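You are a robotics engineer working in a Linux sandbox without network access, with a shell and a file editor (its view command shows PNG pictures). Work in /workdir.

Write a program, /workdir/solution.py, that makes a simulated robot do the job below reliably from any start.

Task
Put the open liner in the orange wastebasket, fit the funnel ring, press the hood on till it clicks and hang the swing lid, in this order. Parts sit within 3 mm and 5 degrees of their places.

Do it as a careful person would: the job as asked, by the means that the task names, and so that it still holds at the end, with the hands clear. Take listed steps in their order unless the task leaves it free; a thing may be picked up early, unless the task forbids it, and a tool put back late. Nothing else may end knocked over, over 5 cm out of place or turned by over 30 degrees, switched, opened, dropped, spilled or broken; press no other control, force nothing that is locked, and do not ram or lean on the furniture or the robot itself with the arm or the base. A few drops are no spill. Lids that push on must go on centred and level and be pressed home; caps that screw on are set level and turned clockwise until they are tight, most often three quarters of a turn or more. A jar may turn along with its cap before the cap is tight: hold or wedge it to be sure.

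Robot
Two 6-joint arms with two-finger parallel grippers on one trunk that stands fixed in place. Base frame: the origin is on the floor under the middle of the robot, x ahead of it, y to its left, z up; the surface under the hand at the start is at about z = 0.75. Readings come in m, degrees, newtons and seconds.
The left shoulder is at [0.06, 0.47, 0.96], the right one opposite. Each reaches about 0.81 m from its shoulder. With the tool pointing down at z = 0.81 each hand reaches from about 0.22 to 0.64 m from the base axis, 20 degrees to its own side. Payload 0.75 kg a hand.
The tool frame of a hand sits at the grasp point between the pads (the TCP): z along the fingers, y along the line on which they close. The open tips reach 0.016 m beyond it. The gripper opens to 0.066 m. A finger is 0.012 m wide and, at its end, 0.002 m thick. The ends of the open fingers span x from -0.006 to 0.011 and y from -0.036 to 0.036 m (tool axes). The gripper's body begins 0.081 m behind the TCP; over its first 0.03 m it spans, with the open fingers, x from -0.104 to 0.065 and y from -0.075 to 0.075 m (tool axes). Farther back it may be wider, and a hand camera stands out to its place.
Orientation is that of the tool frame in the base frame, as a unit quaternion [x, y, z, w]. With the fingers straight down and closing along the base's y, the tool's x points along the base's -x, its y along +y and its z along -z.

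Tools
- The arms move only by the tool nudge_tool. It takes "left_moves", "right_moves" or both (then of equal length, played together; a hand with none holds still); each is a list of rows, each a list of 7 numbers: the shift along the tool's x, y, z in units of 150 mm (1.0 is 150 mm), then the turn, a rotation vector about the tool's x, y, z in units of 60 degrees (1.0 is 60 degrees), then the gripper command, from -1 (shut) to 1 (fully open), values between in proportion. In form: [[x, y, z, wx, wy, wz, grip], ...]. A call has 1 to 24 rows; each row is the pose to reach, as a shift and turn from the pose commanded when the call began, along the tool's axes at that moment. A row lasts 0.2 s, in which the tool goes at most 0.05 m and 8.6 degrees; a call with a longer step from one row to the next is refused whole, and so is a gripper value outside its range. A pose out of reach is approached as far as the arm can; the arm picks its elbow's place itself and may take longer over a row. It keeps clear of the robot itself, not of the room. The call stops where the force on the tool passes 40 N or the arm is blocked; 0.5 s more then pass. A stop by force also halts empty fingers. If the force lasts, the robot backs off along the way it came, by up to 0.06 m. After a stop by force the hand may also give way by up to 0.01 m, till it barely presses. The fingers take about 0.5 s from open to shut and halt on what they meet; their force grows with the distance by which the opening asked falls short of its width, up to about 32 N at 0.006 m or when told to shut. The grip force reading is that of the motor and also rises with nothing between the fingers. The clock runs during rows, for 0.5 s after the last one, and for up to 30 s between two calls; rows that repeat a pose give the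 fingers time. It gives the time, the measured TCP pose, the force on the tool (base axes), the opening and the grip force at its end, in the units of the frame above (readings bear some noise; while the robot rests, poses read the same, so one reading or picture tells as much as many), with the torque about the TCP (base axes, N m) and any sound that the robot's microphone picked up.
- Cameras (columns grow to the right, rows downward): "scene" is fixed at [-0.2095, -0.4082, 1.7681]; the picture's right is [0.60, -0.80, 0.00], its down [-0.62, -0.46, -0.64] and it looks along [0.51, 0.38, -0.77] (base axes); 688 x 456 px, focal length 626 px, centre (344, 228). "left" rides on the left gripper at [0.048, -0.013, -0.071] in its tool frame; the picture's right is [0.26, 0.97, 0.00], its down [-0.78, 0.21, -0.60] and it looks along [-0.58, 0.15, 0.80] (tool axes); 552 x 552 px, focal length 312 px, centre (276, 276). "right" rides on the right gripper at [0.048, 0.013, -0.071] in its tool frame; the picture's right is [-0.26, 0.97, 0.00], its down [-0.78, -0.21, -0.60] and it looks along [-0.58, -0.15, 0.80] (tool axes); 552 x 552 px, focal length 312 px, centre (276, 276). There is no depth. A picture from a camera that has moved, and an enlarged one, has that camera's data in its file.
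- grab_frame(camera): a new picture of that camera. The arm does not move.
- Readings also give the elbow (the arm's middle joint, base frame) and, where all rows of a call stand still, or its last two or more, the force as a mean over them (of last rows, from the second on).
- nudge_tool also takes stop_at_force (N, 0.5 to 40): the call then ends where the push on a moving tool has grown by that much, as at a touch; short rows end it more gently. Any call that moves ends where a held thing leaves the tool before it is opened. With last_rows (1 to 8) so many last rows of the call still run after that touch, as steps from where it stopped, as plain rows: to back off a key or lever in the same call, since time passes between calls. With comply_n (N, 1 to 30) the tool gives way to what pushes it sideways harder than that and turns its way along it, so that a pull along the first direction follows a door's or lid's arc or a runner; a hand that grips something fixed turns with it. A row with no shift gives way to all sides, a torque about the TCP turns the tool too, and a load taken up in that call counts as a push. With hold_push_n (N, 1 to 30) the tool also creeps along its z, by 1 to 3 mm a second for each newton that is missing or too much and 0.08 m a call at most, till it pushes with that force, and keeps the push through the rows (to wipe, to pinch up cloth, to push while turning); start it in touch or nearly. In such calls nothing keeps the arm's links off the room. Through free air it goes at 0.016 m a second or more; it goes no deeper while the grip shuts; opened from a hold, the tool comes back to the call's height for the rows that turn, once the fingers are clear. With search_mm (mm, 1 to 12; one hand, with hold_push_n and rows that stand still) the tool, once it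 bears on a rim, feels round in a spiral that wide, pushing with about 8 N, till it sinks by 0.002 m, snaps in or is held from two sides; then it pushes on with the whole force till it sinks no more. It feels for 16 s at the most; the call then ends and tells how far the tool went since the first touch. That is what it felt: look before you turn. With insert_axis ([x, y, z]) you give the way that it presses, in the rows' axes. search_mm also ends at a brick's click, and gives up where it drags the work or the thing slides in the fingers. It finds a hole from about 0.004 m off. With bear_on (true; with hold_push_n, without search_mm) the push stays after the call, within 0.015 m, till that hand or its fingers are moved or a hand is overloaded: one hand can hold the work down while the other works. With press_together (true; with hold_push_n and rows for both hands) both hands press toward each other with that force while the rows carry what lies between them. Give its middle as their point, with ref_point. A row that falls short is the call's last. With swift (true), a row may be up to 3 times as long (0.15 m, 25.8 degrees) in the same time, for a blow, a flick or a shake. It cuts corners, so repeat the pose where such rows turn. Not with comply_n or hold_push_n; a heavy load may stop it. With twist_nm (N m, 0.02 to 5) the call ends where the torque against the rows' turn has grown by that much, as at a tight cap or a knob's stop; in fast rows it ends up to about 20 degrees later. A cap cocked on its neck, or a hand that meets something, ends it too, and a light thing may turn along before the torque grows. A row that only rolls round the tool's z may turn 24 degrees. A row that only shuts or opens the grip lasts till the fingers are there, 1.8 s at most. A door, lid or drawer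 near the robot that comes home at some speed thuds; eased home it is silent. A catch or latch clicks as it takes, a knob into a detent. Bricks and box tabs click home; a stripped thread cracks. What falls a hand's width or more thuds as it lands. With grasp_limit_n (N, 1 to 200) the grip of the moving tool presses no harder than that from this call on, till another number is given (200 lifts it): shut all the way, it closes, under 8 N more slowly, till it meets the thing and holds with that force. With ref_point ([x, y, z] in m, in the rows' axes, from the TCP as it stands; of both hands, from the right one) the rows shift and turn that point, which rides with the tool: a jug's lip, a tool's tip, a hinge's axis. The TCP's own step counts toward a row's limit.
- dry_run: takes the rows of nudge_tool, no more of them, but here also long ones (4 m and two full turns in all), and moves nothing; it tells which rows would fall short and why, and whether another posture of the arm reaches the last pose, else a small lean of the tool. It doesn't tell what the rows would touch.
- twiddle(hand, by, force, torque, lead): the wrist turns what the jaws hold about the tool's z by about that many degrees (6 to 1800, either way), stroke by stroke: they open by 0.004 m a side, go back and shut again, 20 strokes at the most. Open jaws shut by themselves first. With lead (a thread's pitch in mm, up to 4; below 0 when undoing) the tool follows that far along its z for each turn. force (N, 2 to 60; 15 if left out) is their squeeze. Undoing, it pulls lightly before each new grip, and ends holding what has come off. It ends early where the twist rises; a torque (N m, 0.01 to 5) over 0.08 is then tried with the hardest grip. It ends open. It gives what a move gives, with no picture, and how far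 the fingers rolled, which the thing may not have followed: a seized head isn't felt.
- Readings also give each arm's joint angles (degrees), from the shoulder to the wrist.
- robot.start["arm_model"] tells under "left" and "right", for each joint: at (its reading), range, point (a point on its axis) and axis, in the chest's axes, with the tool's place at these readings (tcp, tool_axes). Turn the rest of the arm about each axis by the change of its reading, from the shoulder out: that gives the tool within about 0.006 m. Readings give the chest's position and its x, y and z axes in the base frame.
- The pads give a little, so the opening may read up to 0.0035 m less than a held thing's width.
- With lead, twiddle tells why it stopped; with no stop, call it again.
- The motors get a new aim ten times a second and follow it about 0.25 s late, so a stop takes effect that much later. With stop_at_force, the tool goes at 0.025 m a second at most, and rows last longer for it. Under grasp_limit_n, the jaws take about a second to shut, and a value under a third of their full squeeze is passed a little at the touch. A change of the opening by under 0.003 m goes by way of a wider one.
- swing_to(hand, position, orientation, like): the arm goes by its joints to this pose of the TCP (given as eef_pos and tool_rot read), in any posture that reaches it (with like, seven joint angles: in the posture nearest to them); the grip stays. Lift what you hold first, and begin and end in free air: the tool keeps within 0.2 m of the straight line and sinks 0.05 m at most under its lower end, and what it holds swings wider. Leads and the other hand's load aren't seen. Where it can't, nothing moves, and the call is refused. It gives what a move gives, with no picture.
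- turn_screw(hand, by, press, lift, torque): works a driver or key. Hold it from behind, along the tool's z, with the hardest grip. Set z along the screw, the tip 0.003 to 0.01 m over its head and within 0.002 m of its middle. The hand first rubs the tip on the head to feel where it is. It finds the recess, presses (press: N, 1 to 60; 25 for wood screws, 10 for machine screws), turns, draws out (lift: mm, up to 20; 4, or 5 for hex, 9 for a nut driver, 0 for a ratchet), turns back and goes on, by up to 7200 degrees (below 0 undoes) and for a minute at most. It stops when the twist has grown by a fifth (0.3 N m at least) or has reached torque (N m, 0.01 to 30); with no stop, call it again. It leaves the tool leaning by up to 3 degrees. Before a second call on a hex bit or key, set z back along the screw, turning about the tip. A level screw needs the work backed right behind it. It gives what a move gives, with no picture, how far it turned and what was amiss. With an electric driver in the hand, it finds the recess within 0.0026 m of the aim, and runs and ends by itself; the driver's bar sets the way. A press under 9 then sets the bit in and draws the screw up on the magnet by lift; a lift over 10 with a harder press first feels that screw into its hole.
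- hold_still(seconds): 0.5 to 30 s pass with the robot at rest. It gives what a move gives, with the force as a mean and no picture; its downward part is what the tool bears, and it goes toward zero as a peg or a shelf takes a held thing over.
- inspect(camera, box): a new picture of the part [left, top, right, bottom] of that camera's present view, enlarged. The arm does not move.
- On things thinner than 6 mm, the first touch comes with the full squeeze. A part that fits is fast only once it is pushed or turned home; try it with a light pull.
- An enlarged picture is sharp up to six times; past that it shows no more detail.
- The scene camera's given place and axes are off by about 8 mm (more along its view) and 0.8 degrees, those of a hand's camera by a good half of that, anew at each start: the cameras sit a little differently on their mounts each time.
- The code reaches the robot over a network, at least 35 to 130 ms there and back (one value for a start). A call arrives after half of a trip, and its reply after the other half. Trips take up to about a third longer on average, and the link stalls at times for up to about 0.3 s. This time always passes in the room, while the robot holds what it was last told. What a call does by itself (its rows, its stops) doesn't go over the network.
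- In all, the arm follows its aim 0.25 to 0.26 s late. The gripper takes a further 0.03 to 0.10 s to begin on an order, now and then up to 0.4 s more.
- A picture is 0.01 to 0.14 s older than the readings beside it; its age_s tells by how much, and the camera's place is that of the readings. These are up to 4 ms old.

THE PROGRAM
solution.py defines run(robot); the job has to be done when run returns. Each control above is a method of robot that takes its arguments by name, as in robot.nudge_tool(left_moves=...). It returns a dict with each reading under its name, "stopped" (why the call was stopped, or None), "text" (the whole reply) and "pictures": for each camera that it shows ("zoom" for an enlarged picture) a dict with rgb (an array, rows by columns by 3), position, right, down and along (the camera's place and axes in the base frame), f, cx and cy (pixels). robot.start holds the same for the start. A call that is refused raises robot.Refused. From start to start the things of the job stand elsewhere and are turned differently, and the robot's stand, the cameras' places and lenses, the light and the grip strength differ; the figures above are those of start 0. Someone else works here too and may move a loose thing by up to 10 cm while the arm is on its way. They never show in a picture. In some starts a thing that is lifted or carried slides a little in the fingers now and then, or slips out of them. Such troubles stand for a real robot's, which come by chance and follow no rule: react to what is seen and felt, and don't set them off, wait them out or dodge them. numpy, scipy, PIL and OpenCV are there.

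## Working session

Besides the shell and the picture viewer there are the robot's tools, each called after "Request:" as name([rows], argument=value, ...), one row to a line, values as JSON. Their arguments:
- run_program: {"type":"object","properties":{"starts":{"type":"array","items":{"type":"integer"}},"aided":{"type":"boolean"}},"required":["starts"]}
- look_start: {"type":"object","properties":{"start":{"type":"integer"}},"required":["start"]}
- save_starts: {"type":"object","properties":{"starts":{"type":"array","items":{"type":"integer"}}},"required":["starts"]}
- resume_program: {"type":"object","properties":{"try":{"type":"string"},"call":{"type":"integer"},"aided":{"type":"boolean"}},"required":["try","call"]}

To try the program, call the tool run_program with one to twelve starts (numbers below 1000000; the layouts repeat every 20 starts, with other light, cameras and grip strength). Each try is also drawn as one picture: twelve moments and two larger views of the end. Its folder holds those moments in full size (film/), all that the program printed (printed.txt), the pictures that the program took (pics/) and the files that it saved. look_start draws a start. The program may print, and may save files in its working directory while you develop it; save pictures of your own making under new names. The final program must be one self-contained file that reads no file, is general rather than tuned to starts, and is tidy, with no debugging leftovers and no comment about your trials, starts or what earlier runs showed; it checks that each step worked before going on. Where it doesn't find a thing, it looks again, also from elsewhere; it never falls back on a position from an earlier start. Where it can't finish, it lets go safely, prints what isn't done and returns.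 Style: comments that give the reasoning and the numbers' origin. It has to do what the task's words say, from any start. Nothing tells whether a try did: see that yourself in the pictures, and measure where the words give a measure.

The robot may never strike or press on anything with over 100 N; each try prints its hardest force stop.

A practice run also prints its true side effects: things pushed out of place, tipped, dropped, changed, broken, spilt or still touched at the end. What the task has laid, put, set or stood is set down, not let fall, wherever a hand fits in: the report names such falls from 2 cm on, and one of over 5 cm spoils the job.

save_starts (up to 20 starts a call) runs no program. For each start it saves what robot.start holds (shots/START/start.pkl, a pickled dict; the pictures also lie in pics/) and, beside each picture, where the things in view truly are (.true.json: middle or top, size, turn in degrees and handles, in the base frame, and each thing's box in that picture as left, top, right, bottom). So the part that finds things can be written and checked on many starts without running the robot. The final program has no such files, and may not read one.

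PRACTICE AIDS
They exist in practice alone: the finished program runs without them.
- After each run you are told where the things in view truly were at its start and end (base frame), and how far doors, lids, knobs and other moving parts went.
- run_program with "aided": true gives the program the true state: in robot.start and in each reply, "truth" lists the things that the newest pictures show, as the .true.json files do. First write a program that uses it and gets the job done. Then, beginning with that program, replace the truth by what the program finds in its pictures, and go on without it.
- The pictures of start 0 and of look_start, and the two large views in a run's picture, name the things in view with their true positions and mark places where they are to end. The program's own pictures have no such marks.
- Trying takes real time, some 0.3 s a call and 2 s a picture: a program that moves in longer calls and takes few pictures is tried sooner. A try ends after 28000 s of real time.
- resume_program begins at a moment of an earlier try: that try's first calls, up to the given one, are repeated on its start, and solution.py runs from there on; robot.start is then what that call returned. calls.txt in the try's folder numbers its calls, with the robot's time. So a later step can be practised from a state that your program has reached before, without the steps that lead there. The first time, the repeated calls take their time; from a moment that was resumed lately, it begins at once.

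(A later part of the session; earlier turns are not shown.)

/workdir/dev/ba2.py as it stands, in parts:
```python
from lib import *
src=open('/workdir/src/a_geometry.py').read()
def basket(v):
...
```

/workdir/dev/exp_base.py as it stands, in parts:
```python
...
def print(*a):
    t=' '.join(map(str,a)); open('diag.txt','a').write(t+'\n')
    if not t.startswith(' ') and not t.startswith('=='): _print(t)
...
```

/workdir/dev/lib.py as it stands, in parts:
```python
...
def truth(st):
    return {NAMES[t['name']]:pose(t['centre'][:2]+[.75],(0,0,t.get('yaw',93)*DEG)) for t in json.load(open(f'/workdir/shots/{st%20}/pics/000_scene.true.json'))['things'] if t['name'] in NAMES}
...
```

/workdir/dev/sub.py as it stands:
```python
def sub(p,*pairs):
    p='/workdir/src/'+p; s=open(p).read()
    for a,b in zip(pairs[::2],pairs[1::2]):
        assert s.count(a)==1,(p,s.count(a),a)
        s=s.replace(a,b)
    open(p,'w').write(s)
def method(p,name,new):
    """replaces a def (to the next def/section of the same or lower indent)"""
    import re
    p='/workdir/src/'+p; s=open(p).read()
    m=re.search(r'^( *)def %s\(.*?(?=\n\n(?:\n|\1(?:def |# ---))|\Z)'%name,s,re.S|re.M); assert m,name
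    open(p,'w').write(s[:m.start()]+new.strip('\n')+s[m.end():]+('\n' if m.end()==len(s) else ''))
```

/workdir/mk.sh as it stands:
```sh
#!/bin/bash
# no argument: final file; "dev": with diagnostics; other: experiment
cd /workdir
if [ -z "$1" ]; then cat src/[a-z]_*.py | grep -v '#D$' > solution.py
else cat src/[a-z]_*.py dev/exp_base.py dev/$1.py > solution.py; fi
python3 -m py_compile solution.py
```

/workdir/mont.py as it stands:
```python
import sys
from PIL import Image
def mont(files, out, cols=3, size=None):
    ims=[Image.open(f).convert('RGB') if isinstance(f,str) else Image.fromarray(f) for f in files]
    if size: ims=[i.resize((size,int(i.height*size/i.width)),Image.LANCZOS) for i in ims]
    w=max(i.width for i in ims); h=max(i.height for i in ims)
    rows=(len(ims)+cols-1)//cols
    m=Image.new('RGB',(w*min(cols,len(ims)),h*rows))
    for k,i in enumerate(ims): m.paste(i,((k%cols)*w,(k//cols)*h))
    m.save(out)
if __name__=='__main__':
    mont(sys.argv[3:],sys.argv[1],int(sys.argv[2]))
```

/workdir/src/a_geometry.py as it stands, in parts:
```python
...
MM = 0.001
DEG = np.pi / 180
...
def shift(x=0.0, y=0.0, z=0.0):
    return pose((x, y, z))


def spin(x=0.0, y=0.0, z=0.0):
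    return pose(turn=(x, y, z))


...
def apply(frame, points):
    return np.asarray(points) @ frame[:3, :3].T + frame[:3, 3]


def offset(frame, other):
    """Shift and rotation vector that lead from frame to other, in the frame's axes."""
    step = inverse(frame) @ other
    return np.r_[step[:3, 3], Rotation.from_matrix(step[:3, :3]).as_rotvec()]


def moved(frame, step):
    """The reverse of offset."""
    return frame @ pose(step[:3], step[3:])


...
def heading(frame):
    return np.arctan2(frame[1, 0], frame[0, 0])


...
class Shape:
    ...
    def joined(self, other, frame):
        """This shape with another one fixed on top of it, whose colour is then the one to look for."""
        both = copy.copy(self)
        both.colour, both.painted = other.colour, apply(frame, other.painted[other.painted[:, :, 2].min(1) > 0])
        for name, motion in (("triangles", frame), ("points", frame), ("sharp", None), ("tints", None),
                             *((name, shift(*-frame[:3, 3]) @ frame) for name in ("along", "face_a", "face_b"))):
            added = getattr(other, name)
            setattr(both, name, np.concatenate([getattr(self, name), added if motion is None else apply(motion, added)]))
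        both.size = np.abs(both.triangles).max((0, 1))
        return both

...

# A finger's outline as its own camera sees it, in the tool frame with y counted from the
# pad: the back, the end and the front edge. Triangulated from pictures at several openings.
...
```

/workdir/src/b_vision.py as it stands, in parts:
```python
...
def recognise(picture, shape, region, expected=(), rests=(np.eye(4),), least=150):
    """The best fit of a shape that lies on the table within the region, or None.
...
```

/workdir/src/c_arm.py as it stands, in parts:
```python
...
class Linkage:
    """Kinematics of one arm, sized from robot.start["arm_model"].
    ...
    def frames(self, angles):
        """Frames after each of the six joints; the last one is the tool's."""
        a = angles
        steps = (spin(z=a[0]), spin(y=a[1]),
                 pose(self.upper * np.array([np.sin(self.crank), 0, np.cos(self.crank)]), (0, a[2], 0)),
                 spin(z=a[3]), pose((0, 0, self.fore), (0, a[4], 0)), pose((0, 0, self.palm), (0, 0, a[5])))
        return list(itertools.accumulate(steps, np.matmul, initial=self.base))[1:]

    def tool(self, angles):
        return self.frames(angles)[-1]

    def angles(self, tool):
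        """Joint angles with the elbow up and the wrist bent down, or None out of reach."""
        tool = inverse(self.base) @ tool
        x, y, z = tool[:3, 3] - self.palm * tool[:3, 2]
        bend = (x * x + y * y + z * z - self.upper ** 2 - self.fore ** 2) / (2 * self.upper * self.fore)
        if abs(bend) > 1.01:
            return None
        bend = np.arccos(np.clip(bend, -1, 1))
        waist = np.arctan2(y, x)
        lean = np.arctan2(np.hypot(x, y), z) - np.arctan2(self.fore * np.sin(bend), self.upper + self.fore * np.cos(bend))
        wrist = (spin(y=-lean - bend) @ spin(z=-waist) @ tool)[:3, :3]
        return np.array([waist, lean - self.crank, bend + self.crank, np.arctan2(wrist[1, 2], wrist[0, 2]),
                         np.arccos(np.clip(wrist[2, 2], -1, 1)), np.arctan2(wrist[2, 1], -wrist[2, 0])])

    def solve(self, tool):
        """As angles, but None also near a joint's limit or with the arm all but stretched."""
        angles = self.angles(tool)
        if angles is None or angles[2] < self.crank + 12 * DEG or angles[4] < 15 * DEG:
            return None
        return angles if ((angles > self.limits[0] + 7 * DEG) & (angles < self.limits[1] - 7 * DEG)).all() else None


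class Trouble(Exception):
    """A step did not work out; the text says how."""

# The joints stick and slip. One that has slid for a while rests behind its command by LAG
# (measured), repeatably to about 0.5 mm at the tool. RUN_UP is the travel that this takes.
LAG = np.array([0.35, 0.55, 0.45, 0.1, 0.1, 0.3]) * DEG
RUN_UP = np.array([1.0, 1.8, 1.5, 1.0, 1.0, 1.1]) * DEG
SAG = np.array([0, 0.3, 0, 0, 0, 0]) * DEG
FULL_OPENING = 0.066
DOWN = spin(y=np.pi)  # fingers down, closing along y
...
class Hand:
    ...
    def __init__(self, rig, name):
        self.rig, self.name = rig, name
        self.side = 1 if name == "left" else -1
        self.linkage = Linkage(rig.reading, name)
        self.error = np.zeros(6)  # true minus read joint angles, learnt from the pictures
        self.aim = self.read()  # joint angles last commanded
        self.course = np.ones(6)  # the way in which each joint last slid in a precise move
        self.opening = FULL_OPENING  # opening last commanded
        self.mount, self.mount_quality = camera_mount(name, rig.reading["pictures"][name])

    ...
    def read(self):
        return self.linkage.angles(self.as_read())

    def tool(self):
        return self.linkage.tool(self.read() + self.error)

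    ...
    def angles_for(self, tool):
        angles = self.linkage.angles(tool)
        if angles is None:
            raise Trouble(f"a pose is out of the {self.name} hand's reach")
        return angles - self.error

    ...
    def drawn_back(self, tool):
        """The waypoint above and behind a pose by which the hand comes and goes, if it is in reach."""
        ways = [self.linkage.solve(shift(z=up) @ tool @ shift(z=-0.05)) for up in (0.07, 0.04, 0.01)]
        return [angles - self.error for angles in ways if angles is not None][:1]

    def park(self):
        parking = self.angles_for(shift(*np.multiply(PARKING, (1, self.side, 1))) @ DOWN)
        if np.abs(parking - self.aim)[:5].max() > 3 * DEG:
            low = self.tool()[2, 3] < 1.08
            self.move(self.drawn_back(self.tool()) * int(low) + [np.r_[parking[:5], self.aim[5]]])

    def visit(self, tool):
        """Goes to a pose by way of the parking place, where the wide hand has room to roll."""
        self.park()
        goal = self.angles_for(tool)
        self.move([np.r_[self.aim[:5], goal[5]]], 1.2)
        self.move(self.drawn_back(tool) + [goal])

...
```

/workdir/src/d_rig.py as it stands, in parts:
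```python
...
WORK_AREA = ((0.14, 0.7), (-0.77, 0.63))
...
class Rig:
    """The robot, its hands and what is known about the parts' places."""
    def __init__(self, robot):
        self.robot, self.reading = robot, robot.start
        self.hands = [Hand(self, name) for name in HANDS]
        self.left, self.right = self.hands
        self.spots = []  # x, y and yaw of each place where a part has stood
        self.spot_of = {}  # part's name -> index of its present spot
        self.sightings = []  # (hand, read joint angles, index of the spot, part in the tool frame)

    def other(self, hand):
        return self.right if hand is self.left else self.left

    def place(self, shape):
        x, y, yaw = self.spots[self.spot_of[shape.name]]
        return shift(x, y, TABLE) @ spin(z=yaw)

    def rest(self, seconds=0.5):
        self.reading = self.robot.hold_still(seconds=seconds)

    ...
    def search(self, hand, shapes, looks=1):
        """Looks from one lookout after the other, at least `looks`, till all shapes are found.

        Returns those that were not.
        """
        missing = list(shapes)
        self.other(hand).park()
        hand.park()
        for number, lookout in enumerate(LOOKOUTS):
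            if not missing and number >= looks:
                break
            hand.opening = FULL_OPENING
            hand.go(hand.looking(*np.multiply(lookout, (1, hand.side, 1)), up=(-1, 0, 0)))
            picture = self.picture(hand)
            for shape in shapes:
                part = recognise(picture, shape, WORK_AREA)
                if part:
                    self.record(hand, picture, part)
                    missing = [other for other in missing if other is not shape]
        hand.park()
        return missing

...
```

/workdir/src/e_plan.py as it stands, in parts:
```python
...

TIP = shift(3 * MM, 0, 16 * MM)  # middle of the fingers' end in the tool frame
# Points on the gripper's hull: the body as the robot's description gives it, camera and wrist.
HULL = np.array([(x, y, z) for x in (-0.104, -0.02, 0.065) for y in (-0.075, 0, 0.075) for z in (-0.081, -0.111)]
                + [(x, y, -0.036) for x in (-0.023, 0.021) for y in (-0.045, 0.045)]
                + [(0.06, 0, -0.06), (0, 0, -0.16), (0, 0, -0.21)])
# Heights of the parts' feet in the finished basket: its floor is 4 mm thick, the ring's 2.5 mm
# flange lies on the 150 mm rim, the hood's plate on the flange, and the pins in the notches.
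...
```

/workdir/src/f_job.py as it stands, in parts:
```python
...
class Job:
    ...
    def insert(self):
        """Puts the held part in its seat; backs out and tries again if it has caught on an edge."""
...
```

```bash
cd /workdir; cat dev/lib.py; cat dev/exp9.py; python3 - <<'E'
import pickle,collections,re
P=pickle.load(open('runs/019_start0/probe.pkl','rb'))
print(len(P))
for p,t in P[:6]: print(repr(t)[:600]); print()
c=collections.Counter(re.sub(r'[-\d.]+','#',x) for p,t in P for x in re.split(r'[;\n]',t))
for k,v in c.most_common(20): print(v,k[:200])
E
```

```text
import glob,sys,pickle,json
sys.path.insert(0,'/workdir')
exec(compile(''.join(open(f).read() for f in sorted(glob.glob('/workdir/src/[a-z]_*.py'))),'core','exec'))
from mont import mont
def fmt(v): return '[%s | %s]'%(' '.join('%.1f'%x for x in v[:3]/MM),' '.join('%.1f'%x for x in v[3:]/DEG))
NAMES={'funnel ring':RING,'swing lid':LID,'basket hood':HOOD,'orange wastebasket':BASKET,'open liner':LINER}
def truth(st):
    return {NAMES[t['name']]:pose(t['centre'][:2]+[.75],(0,0,t.get('yaw',93)*DEG)) for t in json.load(open(f'/workdir/shots/{st%20}/pics/000_scene.true.json'))['things'] if t['name'] in NAMES}
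def toolT(s,h): return pose(s[h+'_eef_pos'],Rotation.from_quat(s[h+'_tool_rot']).as_rotvec())
def draw(pic,parts,z=1,gamma=.75,screens=False):
    im=np.uint8(255*(pic.rgb/255)**gamma)
    if screens:
        for s in pic.screens:
            cv2.drawContours(im,cv2.findContours(pic.paint(s),cv2.RETR_LIST,cv2.CHAIN_APPROX_NONE)[0],-1,(255,0,255),1)
    if z!=1: im=cv2.resize(im,None,fx=z,fy=z,interpolation=cv2.INTER_CUBIC if z>1 else cv2.INTER_AREA)
    for b in parts:
        P,n,f,w,c=pic.edges(b,parts,3)
        U=pic.pixels(apply(inverse(pic.camera.pose)@b.pose,P))
        for u,ww,m in zip(U,w,dot(U-f,n)):
            u=np.round((u+.5)*z-.5).astype(int); im[u[1]:u[1]+1+(z>1),u[0]:u[0]+1+(z>1)]=(0,255,0) if ww>0 and abs(m)<1.3 else (0,160,255)
    return im
np.set_printoptions(suppress=True,linewidth=200)
def show(name,T): print(name,(T[:3,3]/MM).round(1),(Rotation.from_matrix(T[:3,:3]).as_euler('xyz')/DEG).round(1))
class Replay:
    """Shots of a logged run; .at(k) makes the rig see shot k."""
    def __init__(s,run):
        s.log=pickle.load(open(glob.glob(f'/workdir/runs/{run}*/log.pkl')[0],'rb')); s.start=s.log[0][2]; s.shots=[]; rd=s.start
        for i,(n,kw,r) in enumerate(s.log):
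            if n in('grab_frame','inspect'): s.shots.append((i,kw['camera'],r,rd))
            elif 'left_eef_pos' in r: rd=r
        s.rig=Rig(s)
    def at(s,k,zoom=False):
        i,c,s.r,s.rig.reading=s.shots[k]
        if c=='scene': return None,None
        h=s.rig.hands[HANDS.index(c)]
        return h,s.rig.picture(h,around=apply(h.tool(),(0,0,.2)) if 'zoom' in s.r['pictures'] else None)
    def grab_frame(s,**k): return s.r
    inspect=grab_frame
SH={s.name:s for s in (BASKET,LINER,RING,HOOD,LID)}
def meas(run):
    return pickle.load(open(glob.glob(f'/workdir/runs/{run}/meas.pkl')[0],'rb'))
def scene(m,final=True):
    """pictures and bodies of a kept measurement"""
    pics=[Picture(d,Body(c1 if final else c0,dd),sc) for k,(d,c0,sc,c1,dd) in enumerate(m["pics"])]
    stack=BASKET
    for n,f in m['fitted'].items(): stack=stack.joined(SH[n],f)
    return pics,(Body(m['frame'],ROUGHLY,SH[m['shape']]),Body(m['basket'] if final else m['prior'],m['doubt'],stack))
def main(robot):
    rig=Rig(robot); h=rig.right; h.park(); rig.left.park(); out=[]; rng=np.random.default_rng(0); n=0
    units=np.repeat([0.15,60*DEG],3)
    while n<260:
        p=(rng.uniform(.12,.33),rng.uniform(-.5,.05),rng.uniform(.765,.95))
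        tool=shift(*p)@spin(z=rng.uniform(0,6.28))@spin(y=rng.uniform(0,50)*DEG)@spin(z=rng.uniform(0,6.28))@DOWN
        a=h.linkage.solve(tool); b=h.linkage.solve(shift(x=.05,z=.15)@tool)
        if a is None or b is None or np.abs(a-b).max()>1: continue
        path=list(np.linspace(h.aim,b,10)[1:])+list(np.linspace(b,a,16)[1:])
        o=h.linkage.tool(h.aim)
        try: r=robot.dry_run(right_moves=[[*map(float,offset(o,h.linkage.tool(q))/units),1] for q in path])
        except robot.Refused as e: print(' ',e); n+=1; continue
        out.append((path,r['text'])); n+=1
    _pk.dump(out,open('probe.pkl','wb'))
260
'every row is in reach'

'every row is in reach'

'every row is in reach'

"right hand would fall short: row 18, 19, 20, 21, 22, 23, 24 (row 18: the arm would meet the robot's body; short by 0.009 m and 0.0 degrees; no clear posture reaches the last pose from here)"

'every row is in reach'

'right hand would fall short: row 7, 8, 9, 10, 11, 12, 13, 14, 15, 16, 17, 18, 19, 20, 21, 22, 23, 24 (row 7: joint 6 at its end (1 is at the shoulder); short by 0.006 m and 74.0 degrees; another posture of the arm reaches the last pose)'

152 every row is in reach
108  short by # m and # degrees
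53  no clear posture reaches the last pose from here)
46  another posture of the arm reaches the last pose)
22 right hand would fall short: row #, #, #, #, #, #, #, #, #, #, #, #, #, #, #, #, #, # (row #: joint # at its end (# is at the shoulder)
22 right hand would fall short: row #, #, #, #, #, #, #, #, #, #, #, #, #, #, #, #, # (row #: joint # at its end (# is at the shoulder)
13 right hand would fall short: row #, #, #, #, #, #, #, #, #, #, #, #, #, #, #, # (row #: joint # at its end (# is at the shoulder)
9  no clear posture reaches the last pose from here
9  it does with the tool turned by [#, #, #] degrees about the base axes)
8 right hand would fall short: row #, #, #, #, #, # (row #: the arm would meet the robot's body
6 right hand would fall short: row # (row #: the arm would meet the robot's body
6 right hand would fall short: row #, #, #, #, #, #, #, #, #, #, #, #, #, #, #, #, #, #, # (row #: joint # at its end (# is at the shoulder)
6 right hand would fall short: row #, #, #, # (row #: the arm would meet the robot's body
6 right hand would fall short: row #, # (row #: the arm would meet the robot's body
5 right hand would fall short: row #, #, #, #, #, #, # (row #: the arm would meet the robot's body
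5 right hand would fall short: row #, #, # (row #: the arm would meet the robot's body
3 right hand would fall short: row #, #, #, #, # (row #: the arm would meet the robot's body
2 right hand would fall short: row #, #, #, #, #, #, #, # (row #: the arm would meet the robot's body
1 right hand would fall short: row #, #, #, #, #, #, #, #, #, # (row #: the arm would meet the robot's body
1 right hand would fall short: row #, #, #, #, #, #, #, #, # (row #: the arm would meet the robot's body
```

```bash
cd /workdir; cat > dev/t_body.py <<'E'
from lib import *
import re
P=pickle.load(open('../runs/019_start0/probe.pkl','rb'))
st=pickle.load(open('../shots/0/start.pkl','rb')); L=Linkage(st,'right')
bad=[];good=[]
for p,t in P:
    if 'joint' in t: continue
    m=re.search(r'\(row (\d+): the arm would meet',t)
    if m:
        k=int(m.group(1))-1; bad.append((p[k-1],p[k],t)); good+=p[9:k]
    else: good+=p[9:]
print(len(bad),len(good))
for a,b,t in bad:
    F=L.frames(b); T=F[5]
    print('tcp',(T[:3,3]*1000).round(),'z',T[:3,2].round(2),'x',T[:3,0].round(2),'wrist',(F[4][:3,3]*1000).round(),'elbow',(F[2][:3,3]*1000).round(),(b/DEG).round()[:3], re.search(r'short by ([\d.]+)',t).group(1))
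pickle.dump((bad,good),open('body.pkl','wb'))
E
cd dev; python3 t_body.py
```

```text
44 2739
tcp [ 207. -260.  826.] z [-0.4  -0.39 -0.83] x [-0.21  0.92 -0.33] wrist [ 286. -183.  993.] elbow [ 163. -340. 1217.] [ 52.  22. 117.] 0.009
tcp [ 203. -415.  865.] z [-0.06  0.2  -0.98] x [-0.57  0.8   0.19] wrist [ 214. -455. 1061.] elbow [ -12. -477. 1257.] [  6. -25. 156.] 0.008
tcp [ 186. -273.  839.] z [ 0.    0.08 -1.  ] x [-0.73 -0.69 -0.06] wrist [ 185. -289. 1038.] elbow [  73. -451. 1265.] [ 55.  -7. 146.] 0.009
tcp [ 151. -471.  975.] z [ 0.27  0.3  -0.91] x [-0.32  0.92  0.21] wrist [  96. -531. 1158.] elbow [ -57. -274. 1163.] [-59. -60. 151.] 0.005
tcp [ 148. -164.  842.] z [-0.19  0.43 -0.88] x [-0.25  0.84  0.47] wrist [ 186. -250. 1018.] elbow [  96. -408. 1257.] [ 60.   2. 140.] 0.004
tcp [ 209. -178.  788.] z [-0.51  0.23 -0.83] x [0.03 0.97 0.25] wrist [ 312. -223.  953.] elbow [ 193. -340. 1203.] [ 44.  26. 120.] 0.01
tcp [ 229. -265.  773.] z [-0.25 -0.69 -0.68] x [ 0.68 -0.63  0.38] wrist [ 280. -128.  908.] elbow [ 187. -272. 1155.] [ 57.  39. 106.] 0.012
tcp [ 183. -501.  907.] z [-0.23  0.01 -0.97] x [-0.41  0.9   0.11] wrist [ 229. -504. 1102.] elbow [ -25. -453. 1253.] [-11. -28. 148.] 0.013
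tcp [ 143. -224.  847.] z [-0.7   0.15 -0.69] x [-0.62  0.35  0.7 ] wrist [ 283. -253.  985.] elbow [ 161. -372. 1232.] [ 44.  16. 129.] 0.004
tcp [ 177. -503.  888.] z [-0.03  0.51 -0.86] x [-0.87 -0.44 -0.23] wrist [ 182. -605. 1060.] elbow [  34. -441. 1263.] [-48. -19. 151.] 0.01
tcp [ 177. -381.  890.] z [ 0.17  0.   -0.98] x [ 0.25 -0.97  0.04] wrist [ 142. -382. 1087.] elbow [ -38. -575. 1230.] [ 47. -39. 158.] 0.006
tcp [ 177. -451.  917.] z [-0.32 -0.56 -0.76] x [-0.25 -0.73  0.64] wrist [ 240. -338. 1069.] elbow [  58. -472. 1266.] [ 36. -12. 143.] 0.005
tcp [199.  23. 828.] z [-0.08 -0.19 -0.98] x [-0.87  0.5  -0.02] wrist [ 216.   61. 1024.] elbow [ 135. -214. 1110.] [74. 49. 57.] 0.007
tcp [ 169. -454.  927.] z [-0.44  0.55 -0.71] x [ 0.5  -0.51 -0.7 ] wrist [ 257. -564. 1070.] elbow [  52. -466. 1266.] [-25. -13. 144.] 0.004
tcp [ 159. -374.  857.] z [-0.32  0.44 -0.84] x [-0.72 -0.69 -0.09] wrist [ 223. -462. 1025.] elbow [  43. -471. 1265.] [  3. -14. 158.] 0.012
tcp [ 158. -155.  843.] z [ 0.12 -0.1  -0.99] x [-0.61 -0.8   0.01] wrist [ 135. -135. 1040.] elbow [  86. -353. 1241.] [ 77.  12. 120.] 0.01
tcp [188. -67. 846.] z [ 0.16  0.06 -0.98] x [ 0.48 -0.88  0.02] wrist [ 156.  -80. 1043.] elbow [  98. -314. 1220.] [ 76.  20. 106.] 0.007
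tcp [239. -27. 818.] z [ 0.48 -0.08 -0.87] x [-0.05 -1.    0.06] wrist [142. -12. 992.] elbow [  99. -250. 1169.] [80. 36. 91.] 0.007
tcp [ 151. -431.  961.] z [ 0.3  -0.36 -0.88] x [-0.57  0.67 -0.47] wrist [  92. -358. 1138.] elbow [  12. -637. 1212.] [ 74. -46. 150.] 0.012
tcp [181. -65. 816.] z [-0.5  -0.25 -0.83] x [-0.65  0.74  0.17] wrist [281. -15. 981.] elbow [ 169. -246. 1137.] [64. 43. 78.] 0.012
tcp [ 158. -278.  839.] z [ 0.01 -0.01 -1.  ] x [-0.27 -0.96  0.01] wrist [ 156. -276. 1039.] elbow [  69. -453. 1265.] [ 64.  -8. 147.] 0.012
tcp [ 156. -341.  830.] z [-0.46 -0.1  -0.88] x [-0.1  -0.98  0.17] wrist [ 249. -321. 1006.] elbow [ 119. -424. 1257.] [ 38.   3. 144.] 0.005
tcp [187.  23. 814.] z [-0.    0.02 -1.  ] x [-1.   -0.03  0.  ] wrist [ 187.   19. 1014.] elbow [ 120. -239. 1151.] [75. 40. 77.] 0.004
tcp [187. -74. 787.] z [-0.16 -0.16 -0.97] x [-0.99  0.02  0.15] wrist [218. -42. 982.] elbow [ 137. -261. 1170.] [70. 36. 93.] 0.008
tcp [ 153. -448.  971.] z [ 0.31  0.67 -0.68] x [ 0.91 -0.4   0.02] wrist [  91. -581. 1106.] elbow [  16. -314. 1219.] [-74. -43. 155.] 0.007
tcp [ 258. -166.  771.] z [ 0.28 -0.   -0.96] x [-0.54  0.83 -0.16] wrist [ 201. -165.  962.] elbow [ 132. -314. 1213.] [ 65.  23. 124.] 0.009
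tcp [ 183. -483.  897.] z [-0.41 -0.5  -0.77] x [ 0.33 -0.86  0.38] wrist [ 264. -384. 1050.] elbow [  72. -465. 1266.] [ 23.  -9. 145.] 0.01
tcp [ 191. -493.  937.] z [ 0.29 -0.61 -0.74] x [ 0.09 -0.75  0.65] wrist [ 134. -372. 1085.] elbow [ -23. -581. 1233.] [ 53. -38. 158.] 0.011
tcp [ 199. -502.  811.] z [-0.21  0.01 -0.98] x [-0.96 -0.19  0.21] wrist [ 242. -503. 1006.] elbow [  92. -476. 1264.] [-10.  -5. 155.] 0.004
tcp [ 207. -213.  826.] z [-0.15 -0.29 -0.94] x [-0.6   0.78 -0.15] wrist [ 238. -154. 1015.] elbow [ 134. -340. 1227.] [ 61.  18. 117.] 0.01
tcp [198. -51. 849.] z [ 0.4  -0.37 -0.84] x [ 0.17 -0.87  0.47] wrist [ 118.   23. 1016.] elbow [  87. -239. 1159.] [83. 38. 80.] 0.004
tcp [195.   8. 828.] z [-0.11  0.08 -0.99] x [-0.37 -0.93 -0.04] wrist [ 216.   -9. 1026.] elbow [ 132. -259. 1169.] [71. 36. 83.] 0.012
tcp [ 211. -354.  787.] z [-0.47  0.09 -0.88] x [ 0.3  -0.92 -0.25] wrist [ 305. -371.  962.] elbow [ 187. -419. 1233.] [ 22.  15. 139.] 0.004
tcp [ 206. -167.  840.] z [ 0.22 -0.06 -0.97] x [-0.43 -0.9  -0.04] wrist [ 163. -155. 1035.] elbow [  96. -360. 1243.] [ 72.  11. 123.] 0.008
tcp [186. -48. 843.] z [ 0.4  -0.58 -0.71] x [-0.07 -0.79  0.6 ] wrist [107.  67. 986.] elbow [  83. -205. 1110.] [85. 49. 65.] 0.013
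tcp [ 176. -334.  851.] z [ 0.48 -0.55 -0.68] x [-0.87 -0.21 -0.44] wrist [  81. -224.  987.] elbow [  68. -370. 1249.] [ 85.   8. 143.] 0.012
tcp [ 209. -231.  817.] z [-0.39 -0.52 -0.76] x [-0.51  0.81 -0.29] wrist [ 288. -127.  969.] elbow [ 174. -299. 1187.] [ 56.  31. 106.] 0.009
tcp [ 148. -266.  847.] z [ 0.22 -0.   -0.98] x [-0.45  0.89 -0.1 ] wrist [ 104. -266. 1042.] elbow [  62. -461. 1266.] [ 78. -10. 148.] 0.012
tcp [ 175. -432.  919.] z [-0.02 -0.15 -0.99] x [-0.3   0.94 -0.14] wrist [ 179. -402. 1116.] elbow [ -61. -539. 1232.] [ 30. -38. 151.] 0.008
tcp [ 230. -483.  829.] z [ 0.02  0.11 -0.99] x [0.27 0.96 0.11] wrist [ 225. -504. 1028.] elbow [  46. -467. 1266.] [-12. -14. 156.] 0.005
tcp [ 171. -472.  927.] z [-0.11  0.02 -0.99] x [-0.48  0.87  0.07] wrist [ 193. -476. 1126.] elbow [ -89. -463. 1227.] [ -3. -40. 150.] 0.004
tcp [177. -97. 827.] z [-0.29 -0.44 -0.85] x [-0.46  0.84 -0.28] wrist [235. -10. 997.] elbow [ 144. -249. 1154.] [69. 39. 82.] 0.005
tcp [ 174. -341.  843.] z [-0.01  0.01 -1.  ] x [ 0.09 -1.   -0.01] wrist [ 176. -342. 1043.] elbow [  40. -492. 1264.] [ 48. -17. 154.] 0.008
tcp [ 185. -463.  858.] z [ 0.08 -0.12 -0.99] x [-0.92 -0.39 -0.03] wrist [ 170. -439. 1056.] elbow [ -58. -504. 1240.] [ 16. -35. 163.] 0.013
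```

```bash
cd /workdir/dev; cat > t_body2.py <<'E'
from lib import *
bad,good=pickle.load(open('body.pkl','rb'))
st=pickle.load(open('../shots/0/start.pkl','rb')); L=Linkage(st,'right')
B=np.array([L.tool(b) for a,b,t in bad]); G=np.array([L.tool(a) for a in good])
def P(T,pts): return np.einsum('nij,pj->npi',T[:,:3,:3],pts)+T[:,None,:3,3]
far=np.abs(B[:,1,3]+.47)>.1; farG=np.abs(G[:,1,3]+.47)>.1
for name,pts in (('tcp',np.zeros((1,3))),('hull',np.r_[HULL,[(0,.036,.016),(0,-.036,.016)]]),('axis',np.array([(0,0,z) for z in (0,-.04,-.08,-.12)]))):
    b=P(B[far],pts); g=P(G[farG],pts); res=[]
    for a in np.arange(.1,.3,.005):
        for z in np.arange(.74,.95,.005):
          for r in (0,.02,.04,.06,.08):
            f=lambda p:(np.hypot(np.maximum(p[...,0]-a,0),np.maximum(p[...,2]-z,0))<=r).any(1)
            res.append((50*(~f(b)).sum()+f(g).sum(),(~f(b)).sum(),f(g).sum(),round(a,3),round(z,3),r))
    print(name,far.sum(),farG.sum(),sorted(res)[:4])
E
python3 t_body2.py; python3 - <<'E'
import sys; sys.path.insert(0,'/workdir/dev')
from lib import *
for s in range(20):
    t=truth(s); print(s,' '.join('%s %3.0f %4.0f %4.0f |'%(k.name[:4],*(v[:2,3]*1000),heading(v)/DEG) for k,v in sorted(t.items(),key=lambda e:e[0].name)))
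E
```

```text
tcp 27 2054 [(np.int64(78), np.int64(0), np.int64(78), np.float64(0.18), np.float64(0.775), 0.08), (np.int64(88), np.int64(0), np.int64(88), np.float64(0.185), np.float64(0.775), 0.08), (np.int64(90), np.int64(0), np.int64(90), np.float64(0.2), np.float64(0.795), 0.06), (np.int64(98), np.int64(0), np.int64(98), np.float64(0.18), np.float64(0.78), 0.08)]
hull 27 2054 [(np.int64(24), np.int64(0), np.int64(24), np.float64(0.19), np.float64(0.83), 0), (np.int64(30), np.int64(0), np.int64(30), np.float64(0.175), np.float64(0.81), 0.02), (np.int64(32), np.int64(0), np.int64(32), np.float64(0.17), np.float64(0.815), 0.02), (np.int64(34), np.int64(0), np.int64(34), np.float64(0.195), np.float64(0.83), 0)]
axis 27 2054 [(np.int64(66), np.int64(0), np.int64(66), np.float64(0.175), np.float64(0.775), 0.08), (np.int64(75), np.int64(0), np.int64(75), np.float64(0.19), np.float64(0.795), 0.06), (np.int64(78), np.int64(0), np.int64(78), np.float64(0.18), np.float64(0.775), 0.08), (np.int64(78), np.int64(0), np.int64(78), np.float64(0.22), np.float64(0.835), 0.02)]
0 funn 328 -165   64 | hood 351 -373  -87 | line 320  205   93 | swin 278  473  -10 | wast 395   20  -90 |
1 funn 388 -171   -1 | hood 466 -352  171 | line 370  205   93 | swin 344  348  -95 | wast 398   26  124 |
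2 funn 405 -250 -119 | hood 413 -466   66 | line 370  155   93 | swin 414  287   -8 | wast 445  -30  -90 |
3 funn 545 -323   -2 | hood 504 -537  -53 | line 470   55   93 | swin 426  306   95 | wast 484  -98  159 |
4 funn 366 -226  178 | hood 383 -398  -19 | line 370  105   93 | swin 341  304   94 | wast 433  -65  178 |
5 funn 530 -297  -60 | hood 441 -502   81 | line 420  105   93 | swin 404  283  -82 | wast 463  -69  132 |
6 funn 481 -193  -83 | hood 487 -398   76 | line 470  205   93 | swin 443  426   96 | wast 572   12  111 |
7 funn 519 -335  138 | hood 489 -608   20 | line 420   55   93 | swin 371  269  -91 | wast 389  -97  -88 |
8 funn 436 -169   22 | hood 380 -370   31 | line 320  205   93 | swin 299  330 -179 | wast 416   29 -112 |
9 funn 420 -158   89 | hood 442 -411    9 | line 370  205   93 | swin 352  397  107 | wast 419   24  -14 |
10 funn 461 -225  160 | hood 390 -418  166 | line 370  155   93 | swin 345  296  -84 | wast 377   -3  149 |
11 funn 473 -162    5 | hood 427 -326  -89 | line 420  205   93 | swin 373  481  -87 | wast 397   46  104 |
12 funn 420 -305   24 | hood 406 -535  146 | line 370  105   93 | swin 314  299  -21 | wast 341  -90   11 |
13 funn 407 -354 -143 | hood 404 -568  159 | line 370   55   93 | swin 364  170    2 | wast 404  -97 -169 |
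14 funn 475 -242 -111 | hood 497 -476  -88 | line 420  205   93 | swin 369  393  -86 | wast 451    8   12 |
15 funn 416 -290  178 | hood 461 -521   55 | line 370  105   93 | swin 325  309  -96 | wast 400 -100  166 |
16 funn 381 -215  166 | hood 364 -389    6 | line 320  205   93 | swin 296  324    1 | wast 320   33   56 |
17 funn 440 -153 -106 | hood 502 -442  111 | line 420  205   93 | swin 388  338   -1 | wast 502   48   20 |
18 funn 439 -246 -113 | hood 454 -460 -177 | line 420  105   93 | swin 387  252  -82 | wast 494  -45  165 |
19 funn 337 -281  -39 | hood 328 -543  121 | line 320  105   93 | swin 270  293  110 | wast 344  -57 -104 |
```

View /workdir/start0/pics/000_scene.png

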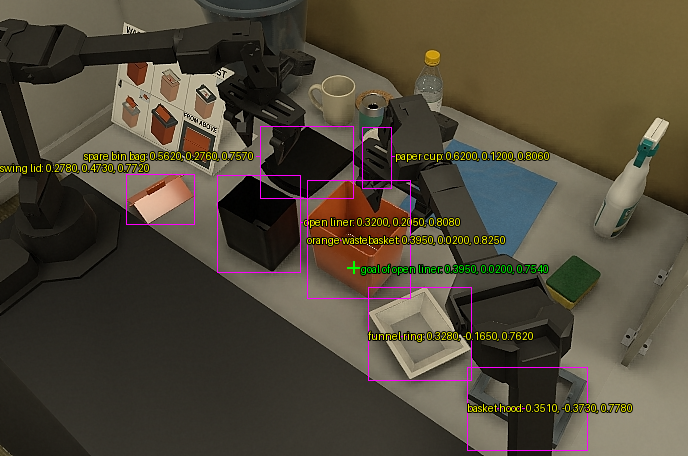

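```bash
cd /workdir/dev; cp -r ../src ../src_old3; python3 - <<'E'
from sub import *
sub('c_arm.py','''    def angles(self, tool):
''','''    def levers(self, angles):
        """The lever that a downward force at the tool has on each joint."""
        frames = self.frames(angles)
        return np.array([frame[:3, axis] @ np.cross((frames[5] - frame)[:3, 3], (0, 0, -1))
                         for frame, axis in zip(frames, (2, 1, 1, 2, 1, 2))])

    def angles(self, tool):
''','''# The joints stick and slip. One that has slid for a while rests behind its command by LAG
# (measured), repeatably to about 0.5 mm at the tool. RUN_UP is the travel that this takes.
LAG = np.array([0.35, 0.55, 0.45, 0.1, 0.1, 0.3]) * DEG
RUN_UP = np.array([1.0, 1.8, 1.5, 1.0, 1.0, 1.1]) * DEG
SAG = np.array([0, 0.3, 0, 0, 0, 0]) * DEG
''','''# The joints are soft and have friction. Measured: each gives by SAG for a metre of lever, and
# slides only while its command leads by LEAD, plus LEAD_BY_LEVER for a metre of lever.
# RUN_UP is the travel after which it slides evenly.
SAG = np.array([0, 2.05, 1.43, 1.6, 1.6, 0]) * DEG
LEAD = np.array([0.28, 0, 0.2, 0.2, 0.18, 0.35]) * DEG
LEAD_BY_LEVER = np.array([0, 1.45, 1.1, 0, 0, 0]) * DEG
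RUN_UP = np.array([1.0, 1.8, 1.5, 1.0, 1.0, 1.1]) * DEG
''','''        self.aim = self.read()  # joint angles last commanded
        self.course = np.ones(6)  # the way in which each joint last slid in a precise move
''','''        self.aim = self.read()  # joint angles last asked for
        self.bias, self.drag = np.zeros(6), np.zeros(6)  # sag and friction beyond the model, here and now
''','''            self.move(self.drawn_back(self.tool()) * int(low) + [np.r_[parking[:5], self.aim[5]]])
''','''            self.move(self.drawn_back(self.tool()) * int(low) + [np.r_[parking[:5], self.aim[5]]])
        # Rows count from the robot's last command, which a stop leaves unknown. Free air tells it.
        if np.abs(self.aim - self.read()).max() > 1.5 * DEG:
            print("  resync", (self.aim - self.read()) / DEG)  #D
            self.aim = self.read()
        self.bias, self.drag = np.zeros(6), np.zeros(6)
''','''        """As angles, but None also near a joint's limit or with the arm all but stretched."""
        angles = self.angles(tool)
        if angles is None or angles[2] < self.crank + 12 * DEG or angles[4] < 15 * DEG:
            return None
''','''        """As angles, but None also near a joint's limit, the stretched arm or the robot's body."""
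        angles = self.angles(tool)
        if angles is None or angles[2] < self.crank + 12 * DEG or angles[4] < 15 * DEG:
            return None
        # The robot keeps its hands off its platform and its arms' feet; dry runs showed by how much.
        x, y, z = apply(tool, HULL).T
        if (((x < 0.195) & (z < 0.835)) | ((np.hypot(x - self.base[0, 3], y - self.base[1, 3]) < 0.11) & (z < 1))).any():
            return None
''')
sub('e_plan.py','''TIP = shift(3 * MM, 0, 16 * MM)  # middle of the fingers' end in the tool frame
# Points on the gripper's hull: the body as the robot's description gives it, camera and wrist.
HULL = np.array([(x, y, z) for x in (-0.104, -0.02, 0.065) for y in (-0.075, 0, 0.075) for z in (-0.081, -0.111)]
                + [(x, y, -0.036) for x in (-0.023, 0.021) for y in (-0.045, 0.045)]
                + [(0.06, 0, -0.06), (0, 0, -0.16), (0, 0, -0.21)])
''','')
sub('a_geometry.py','''# A finger's outline as its own''','''TIP = shift(3 * MM, 0, 16 * MM)  # middle of the fingers' end in the tool frame
# Points on the gripper's hull: the body as the robot's description gives it, fingers, camera and wrist.
HULL = np.array([(x, y, z) for x in (-0.104, -0.02, 0.065) for y in (-0.075, 0, 0.075) for z in (-0.081, -0.111)]
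                + [(x, y, -0.036) for x in (-0.023, 0.021) for y in (-0.045, 0.045)]
                + [(0.06, 0, -0.06), (0, 0, -0.16), (0, 0, -0.21)])
# A finger's outline as its own''','''apply(frame, other.painted[other.painted[:, :, 2].min(1) > 0])
''','''apply(frame, other.painted)
        both.painted = both.painted[both.painted[:, :, 2].min(1) > 0.13]  # the basket hides what is lower
''')
method('c_arm.py','play','''
    def sag(self, angles):
        return SAG * self.linkage.levers(angles)

    def rows(self, path):
        """Rows for nudge_tool that lead through these joint angles, with the sag made good."""
        origin, *tools = (self.linkage.tool(angles - self.sag(angles)) for angles in (self.aim, *path))
        return [[*map(float, offset(origin, tool) / np.repeat([0.15, 60 * DEG], 3)),
                 2 * float(self.opening) / FULL_OPENING - 1] for tool in tools]

    def play(self, path, **options):
        for k in range(0, len(path), 24):
            self.rig.send({self: path[k:k + 24]}, **options)
''')
method('c_arm.py','land','''
    def step(self, goal, pace=0.1, free=True):
        """A precise move to joint angles. The command leads each joint by what its friction takes,
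        and lets off at the end, or the joint would creep on. A free move also teaches that lead.
        """
        here = self.read()
        course = np.sign(goal - here) * (np.abs(goal - here) > 0.08 * DEG)
        lead = self.bias + course * (LEAD + LEAD_BY_LEVER * np.abs(self.linkage.levers(goal)) + self.drag)
        path = self.timed([here, goal], pace)
        self.play([angles + lead for angles in (here, *path, goal, goal, goal)] + [goal + self.bias])
        if free:
            miss = 0.35 * np.clip(goal - self.read(), -0.6 * DEG, 0.6 * DEG) * (np.abs(goal - here) > 0.6 * DEG)
            self.bias, self.drag = self.bias + miss, self.drag + course * miss

    def land(self, tool, way, tolerance=1 * MM, tries=3, sway=1.0):
        """Runs up to a pose from the pose `way`, till the hand ends within tolerance. Height
        counts half, since it is less critical.

        `sway` shortens the run-up of the joints that move the hand sideways, where room is short.
        """
        goal = self.angles_for(tool)
        run_up = self.angles_for(way) - goal
        run_up = np.copysign(np.maximum(np.abs(run_up), RUN_UP * (sway, 1, 1, sway, sway, sway)), run_up)
        for _ in range(tries):
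            self.step(goal + run_up, 0.25)
            self.step(goal)
            if np.linalg.norm((self.tool() - tool)[:3, 3] * (1, 1, 0.5)) < tolerance:
                break
''')
method('c_arm.py','follow','''
    def follow(self, tool, pace=0.1, free=False):
        """Goes precisely along a straight line, in steps of 25 mm at most."""
        start = self.tool()
        way = offset(start, tool)
        for share in np.linspace(0, 1, int(np.linalg.norm(way[:3]) / 0.025) + 2)[1:]:
            self.step(self.angles_for(moved(start, way * share)), pace, free)
''')
method('c_arm.py','move','''
    def timed(self, corners, pace):
        """Joint angles for each 0.2 s along the corners, at pace times 0.15 m and 35 degrees a second."""
        path = np.concatenate([corners[:1]] + [np.linspace(a, b, 9)[1:] for a, b in zip(corners, corners[1:])])
        tools = [self.linkage.tool(angles) for angles in path]
        steps = np.array([offset(a, b) for a, b in zip(tools, tools[1:])]).reshape(-1, 2, 3)
        clock = np.r_[0, np.cumsum((np.linalg.norm(steps, axis=2) / (0.03, 7 * DEG)).max(1) / pace + 1e-6)]
        ticks = np.linspace(0, clock[-1], int(clock[-1]) + 2)[1:]
        return np.array([np.interp(ticks, clock, joint) for joint in path.T]).T

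    def move(self, waypoints, pace=1.0):
        self.play(self.timed([self.aim, *waypoints], pace))
''')
sub('d_rig.py','''    def rest(self, seconds=0.5):
''','''    def send(self, paths, **options):
        """Moves one hand or both; paths gives the joint angles for each of their rows."""
        try:
            self.reading = self.robot.nudge_tool(
                **{hand.name + "_moves": hand.rows(path) for hand, path in paths.items()}, **options)
        except self.robot.Refused as refusal:
            raise Trouble(f"a move was refused ({refusal})") from None
        self.snapped |= "snap" in str(self.reading.get("heard"))
        short = any(np.abs(path[-1] - hand.read()).max() > 8 * DEG for hand, path in paths.items())
        for hand, path in paths.items():
            # After a stop, or a row that fell short, the robot's command is where the tool is.
            hand.aim = hand.read() + hand.sag(hand.read()) if self.reading["stopped"] or short else np.array(path[-1])
        if self.reading["stopped"] or short:
            raise Trouble(f"a move ended early ({self.reading['stopped'] or 'out of reach'})")

    def rest(self, seconds=0.5):
''','''        self.sightings = []  #''','''        self.snapped = False  # whether the microphone has heard something snap home
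        self.sightings = []  #''','''                part = recognise(picture, shape, WORK_AREA)
''','''                part = recognise(picture, shape, WORK_AREA, [self.place(shape)] if shape.name in self.spot_of else [])
''')
E
cat > exp10.py <<'E'
def main(robot):
    rig=Rig(robot); rng=np.random.default_rng(int(abs(robot.start['left_eef_pos'][0])*1e4)); out=[]
    for h in rig.hands: h.park()
    for h in rig.hands:
        for k in range(3):
            while True:
                tool=shift(rng.uniform(.33,.48),h.side*rng.uniform(0,.15),1.05)@spin(x=-h.side*rng.uniform(0,.5))@spin(z=rng.uniform(0,6.28))@DOWN
                a=h.linkage.solve(tool)
                if a is not None and a[2]>h.linkage.crank+.6: break
            h.visit(shift(z=.03)@tool)
            def rec(kind,T,f):
                a=h.read(); f(); out.append((kind,h.name,k,a,h.angles_for(T),h.read(),(h.tool()-T)[:3,3],h.bias,h.drag))
            rec('first',tool,lambda:h.follow(tool,free=True))
            for i in range(2): rec('again%d'%i,tool,lambda:h.step(h.angles_for(tool)))
            rec('land',tool,lambda:h.land(tool,shift(z=.012)@tool,tries=1))
            rec('land2',tool,lambda:h.land(tool,shift(z=.012)@tool,tries=1))
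            rec('wait',tool,lambda:rig.rest(10))
            for j in range(5):
                T=shift(*rng.normal(size=3)*2*MM)@tool@spin(*rng.normal(size=3)*.7*DEG)
                for i in range(3): rec('small%d'%i,T,lambda:h.step(h.angles_for(T)))
            for j in range(3):
                rec('land3',tool,lambda:h.land(tool,shift(z=.012)@tool,tries=1))
                T=shift(*rng.normal(size=2)*8*MM,-.016)@tool
                rec('in1',T,lambda:h.follow(T))
                T=T@spin(*rng.normal(size=2)*4*DEG)@shift(z=.004)
                rec('in2',T,lambda:h.follow(T))
            h.park()
    _pk.dump(out,open('steps.pkl','wb'))
E
cd ..; ./mk.sh exp10
```

```text
(no output)
```

Request:
run_program(starts=[3,6], aided=true)

```text
start 3: the program ran to its end; ended at 629 s after 235 calls; force stops 0; side effects: none; picture: runs/020_start3/film.png
truly, at the start (base frame, m): open liner middle [0.47, 0.055, 0.808]; desk bin top [0.484, -0.098, 0.754], turned 159.0 degrees; funnel ring middle [0.545, -0.323, 0.762], turned -2.0 degrees; swing lid middle [0.426, 0.306, 0.772], turned 95.0 degrees; basket hood middle [0.504, -0.537, 0.778], turned -53.0 degrees; orange wastebasket middle [0.484, -0.098, 0.825], turned 159.0 degrees
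truly, at the end (base frame, m): open liner middle [0.47, 0.055, 0.808]; funnel ring middle [0.545, -0.323, 0.762], turned -2.0 degrees; swing lid middle [0.426, 0.306, 0.772], turned 95.0 degrees; basket hood middle [0.504, -0.537, 0.778], turned -53.0 degrees
cpu 4

start 6: the program ran to its end; ended at 624 s after 236 calls; force stops 0; side effects: none; picture: runs/020_start6/film.png
truly, at the start (base frame, m): open liner middle [0.47, 0.205, 0.808]; funnel ring middle [0.481, -0.193, 0.762], turned -83.0 degrees; swing lid middle [0.443, 0.426, 0.772], turned 96.0 degrees; basket hood middle [0.487, -0.398, 0.778], turned 76.0 degrees; orange wastebasket middle [0.572, 0.012, 0.825], turned 111.0 degrees
truly, at the end (base frame, m): open liner middle [0.47, 0.205, 0.808]; funnel ring middle [0.481, -0.193, 0.762], turned -83.0 degrees; swing lid middle [0.443, 0.426, 0.772], turned 96.0 degrees; basket hood middle [0.487, -0.398, 0.778], turned 76.0 degrees
cpu 4
```

```bash
cd /workdir/dev; ls ../runs | tail -3; cat > t_steps.py <<'E'
from lib import *
import collections
D=collections.defaultdict(list)
for f in glob.glob('../runs/%s_*/steps.pkl'%sys.argv[1]):
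    for e in pickle.load(open(f,'rb')): D[e[0]].append(e)
for k,v in D.items():
    E=np.array([e[6] for e in v])/MM; J=np.array([e[5]-e[4] for e in v])/DEG; S=np.array([np.sign(e[4]-e[3]) for e in v])
    n=np.linalg.norm(E[:,:2],axis=1)
    print('%-7s n%3d xy rms %.2f max %.1f  z mean %.1f rms %.2f | joint rms'%(k,len(v),np.sqrt((n**2).mean()),n.max(),E[:,2].mean(),np.sqrt((E[:,2]**2).mean())),np.sqrt((J**2).mean(0)).round(2),'over',(J*S).mean(0).round(2))
E
python3 t_steps.py 020
```

```text
019_start0
020_start3
020_start6
first   n 12 xy rms 1.14 max 1.9  z mean -1.2 rms 1.41 | joint rms [0.07 0.2  0.22 0.11 0.26 0.12] over [ 0.01 -0.11  0.04 -0.04  0.12  0.04]
again0  n 12 xy rms 1.09 max 2.4  z mean 0.1 rms 0.87 | joint rms [0.04 0.12 0.2  0.11 0.23 0.11] over [-0.02 -0.03  0.07 -0.02  0.11  0.05]
again1  n 12 xy rms 0.75 max 1.4  z mean -0.5 rms 1.02 | joint rms [0.02 0.1  0.2  0.11 0.22 0.09] over [-0.01  0.02  0.09 -0.   -0.08 -0.02]
land    n 12 xy rms 0.99 max 1.7  z mean -0.8 rms 1.24 | joint rms [0.08 0.2  0.26 0.16 0.21 0.17] over [ 0.03 -0.06 -0.12 -0.01 -0.12 -0.09]
land2   n 12 xy rms 1.13 max 2.2  z mean -0.3 rms 0.81 | joint rms [0.1  0.18 0.3  0.14 0.24 0.19] over [0.   0.04 0.   0.05 0.09 0.1 ]
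wait    n 12 xy rms 0.92 max 1.6  z mean 0.2 rms 0.85 | joint rms [0.1  0.18 0.24 0.12 0.19 0.18] over [-0.07 -0.11 -0.19 -0.06 -0.11 -0.13]
small0  n 60 xy rms 1.20 max 2.1  z mean -0.2 rms 1.45 | joint rms [0.1  0.19 0.26 0.13 0.29 0.17] over [-0.04  0.06  0.05  0.    0.07 -0.01]
small1  n 60 xy rms 0.94 max 1.9  z mean -0.1 rms 0.99 | joint rms [0.07 0.15 0.19 0.12 0.23 0.13] over [-0.01 -0.01 -0.01  0.   -0.03 -0.02]
small2  n 60 xy rms 0.99 max 1.9  z mean 0.2 rms 1.38 | joint rms [0.05 0.13 0.22 0.11 0.23 0.13] over [-0.04 -0.03  0.02 -0.02 -0.09 -0.01]
land3   n 36 xy rms 1.13 max 2.3  z mean 0.0 rms 1.06 | joint rms [0.1  0.16 0.2  0.13 0.16 0.12] over [ 0.   -0.01  0.01 -0.02  0.03 -0.02]
in1     n 36 xy rms 1.16 max 3.0  z mean 0.1 rms 0.96 | joint rms [0.1  0.17 0.24 0.13 0.19 0.17] over [ 0.01  0.03 -0.02  0.02 -0.07  0.02]
in2     n 36 xy rms 1.18 max 2.1  z mean 0.1 rms 1.18 | joint rms [0.11 0.14 0.17 0.18 0.23 0.22] over [-0.03  0.02 -0.06 -0.05  0.05 -0.08]
```

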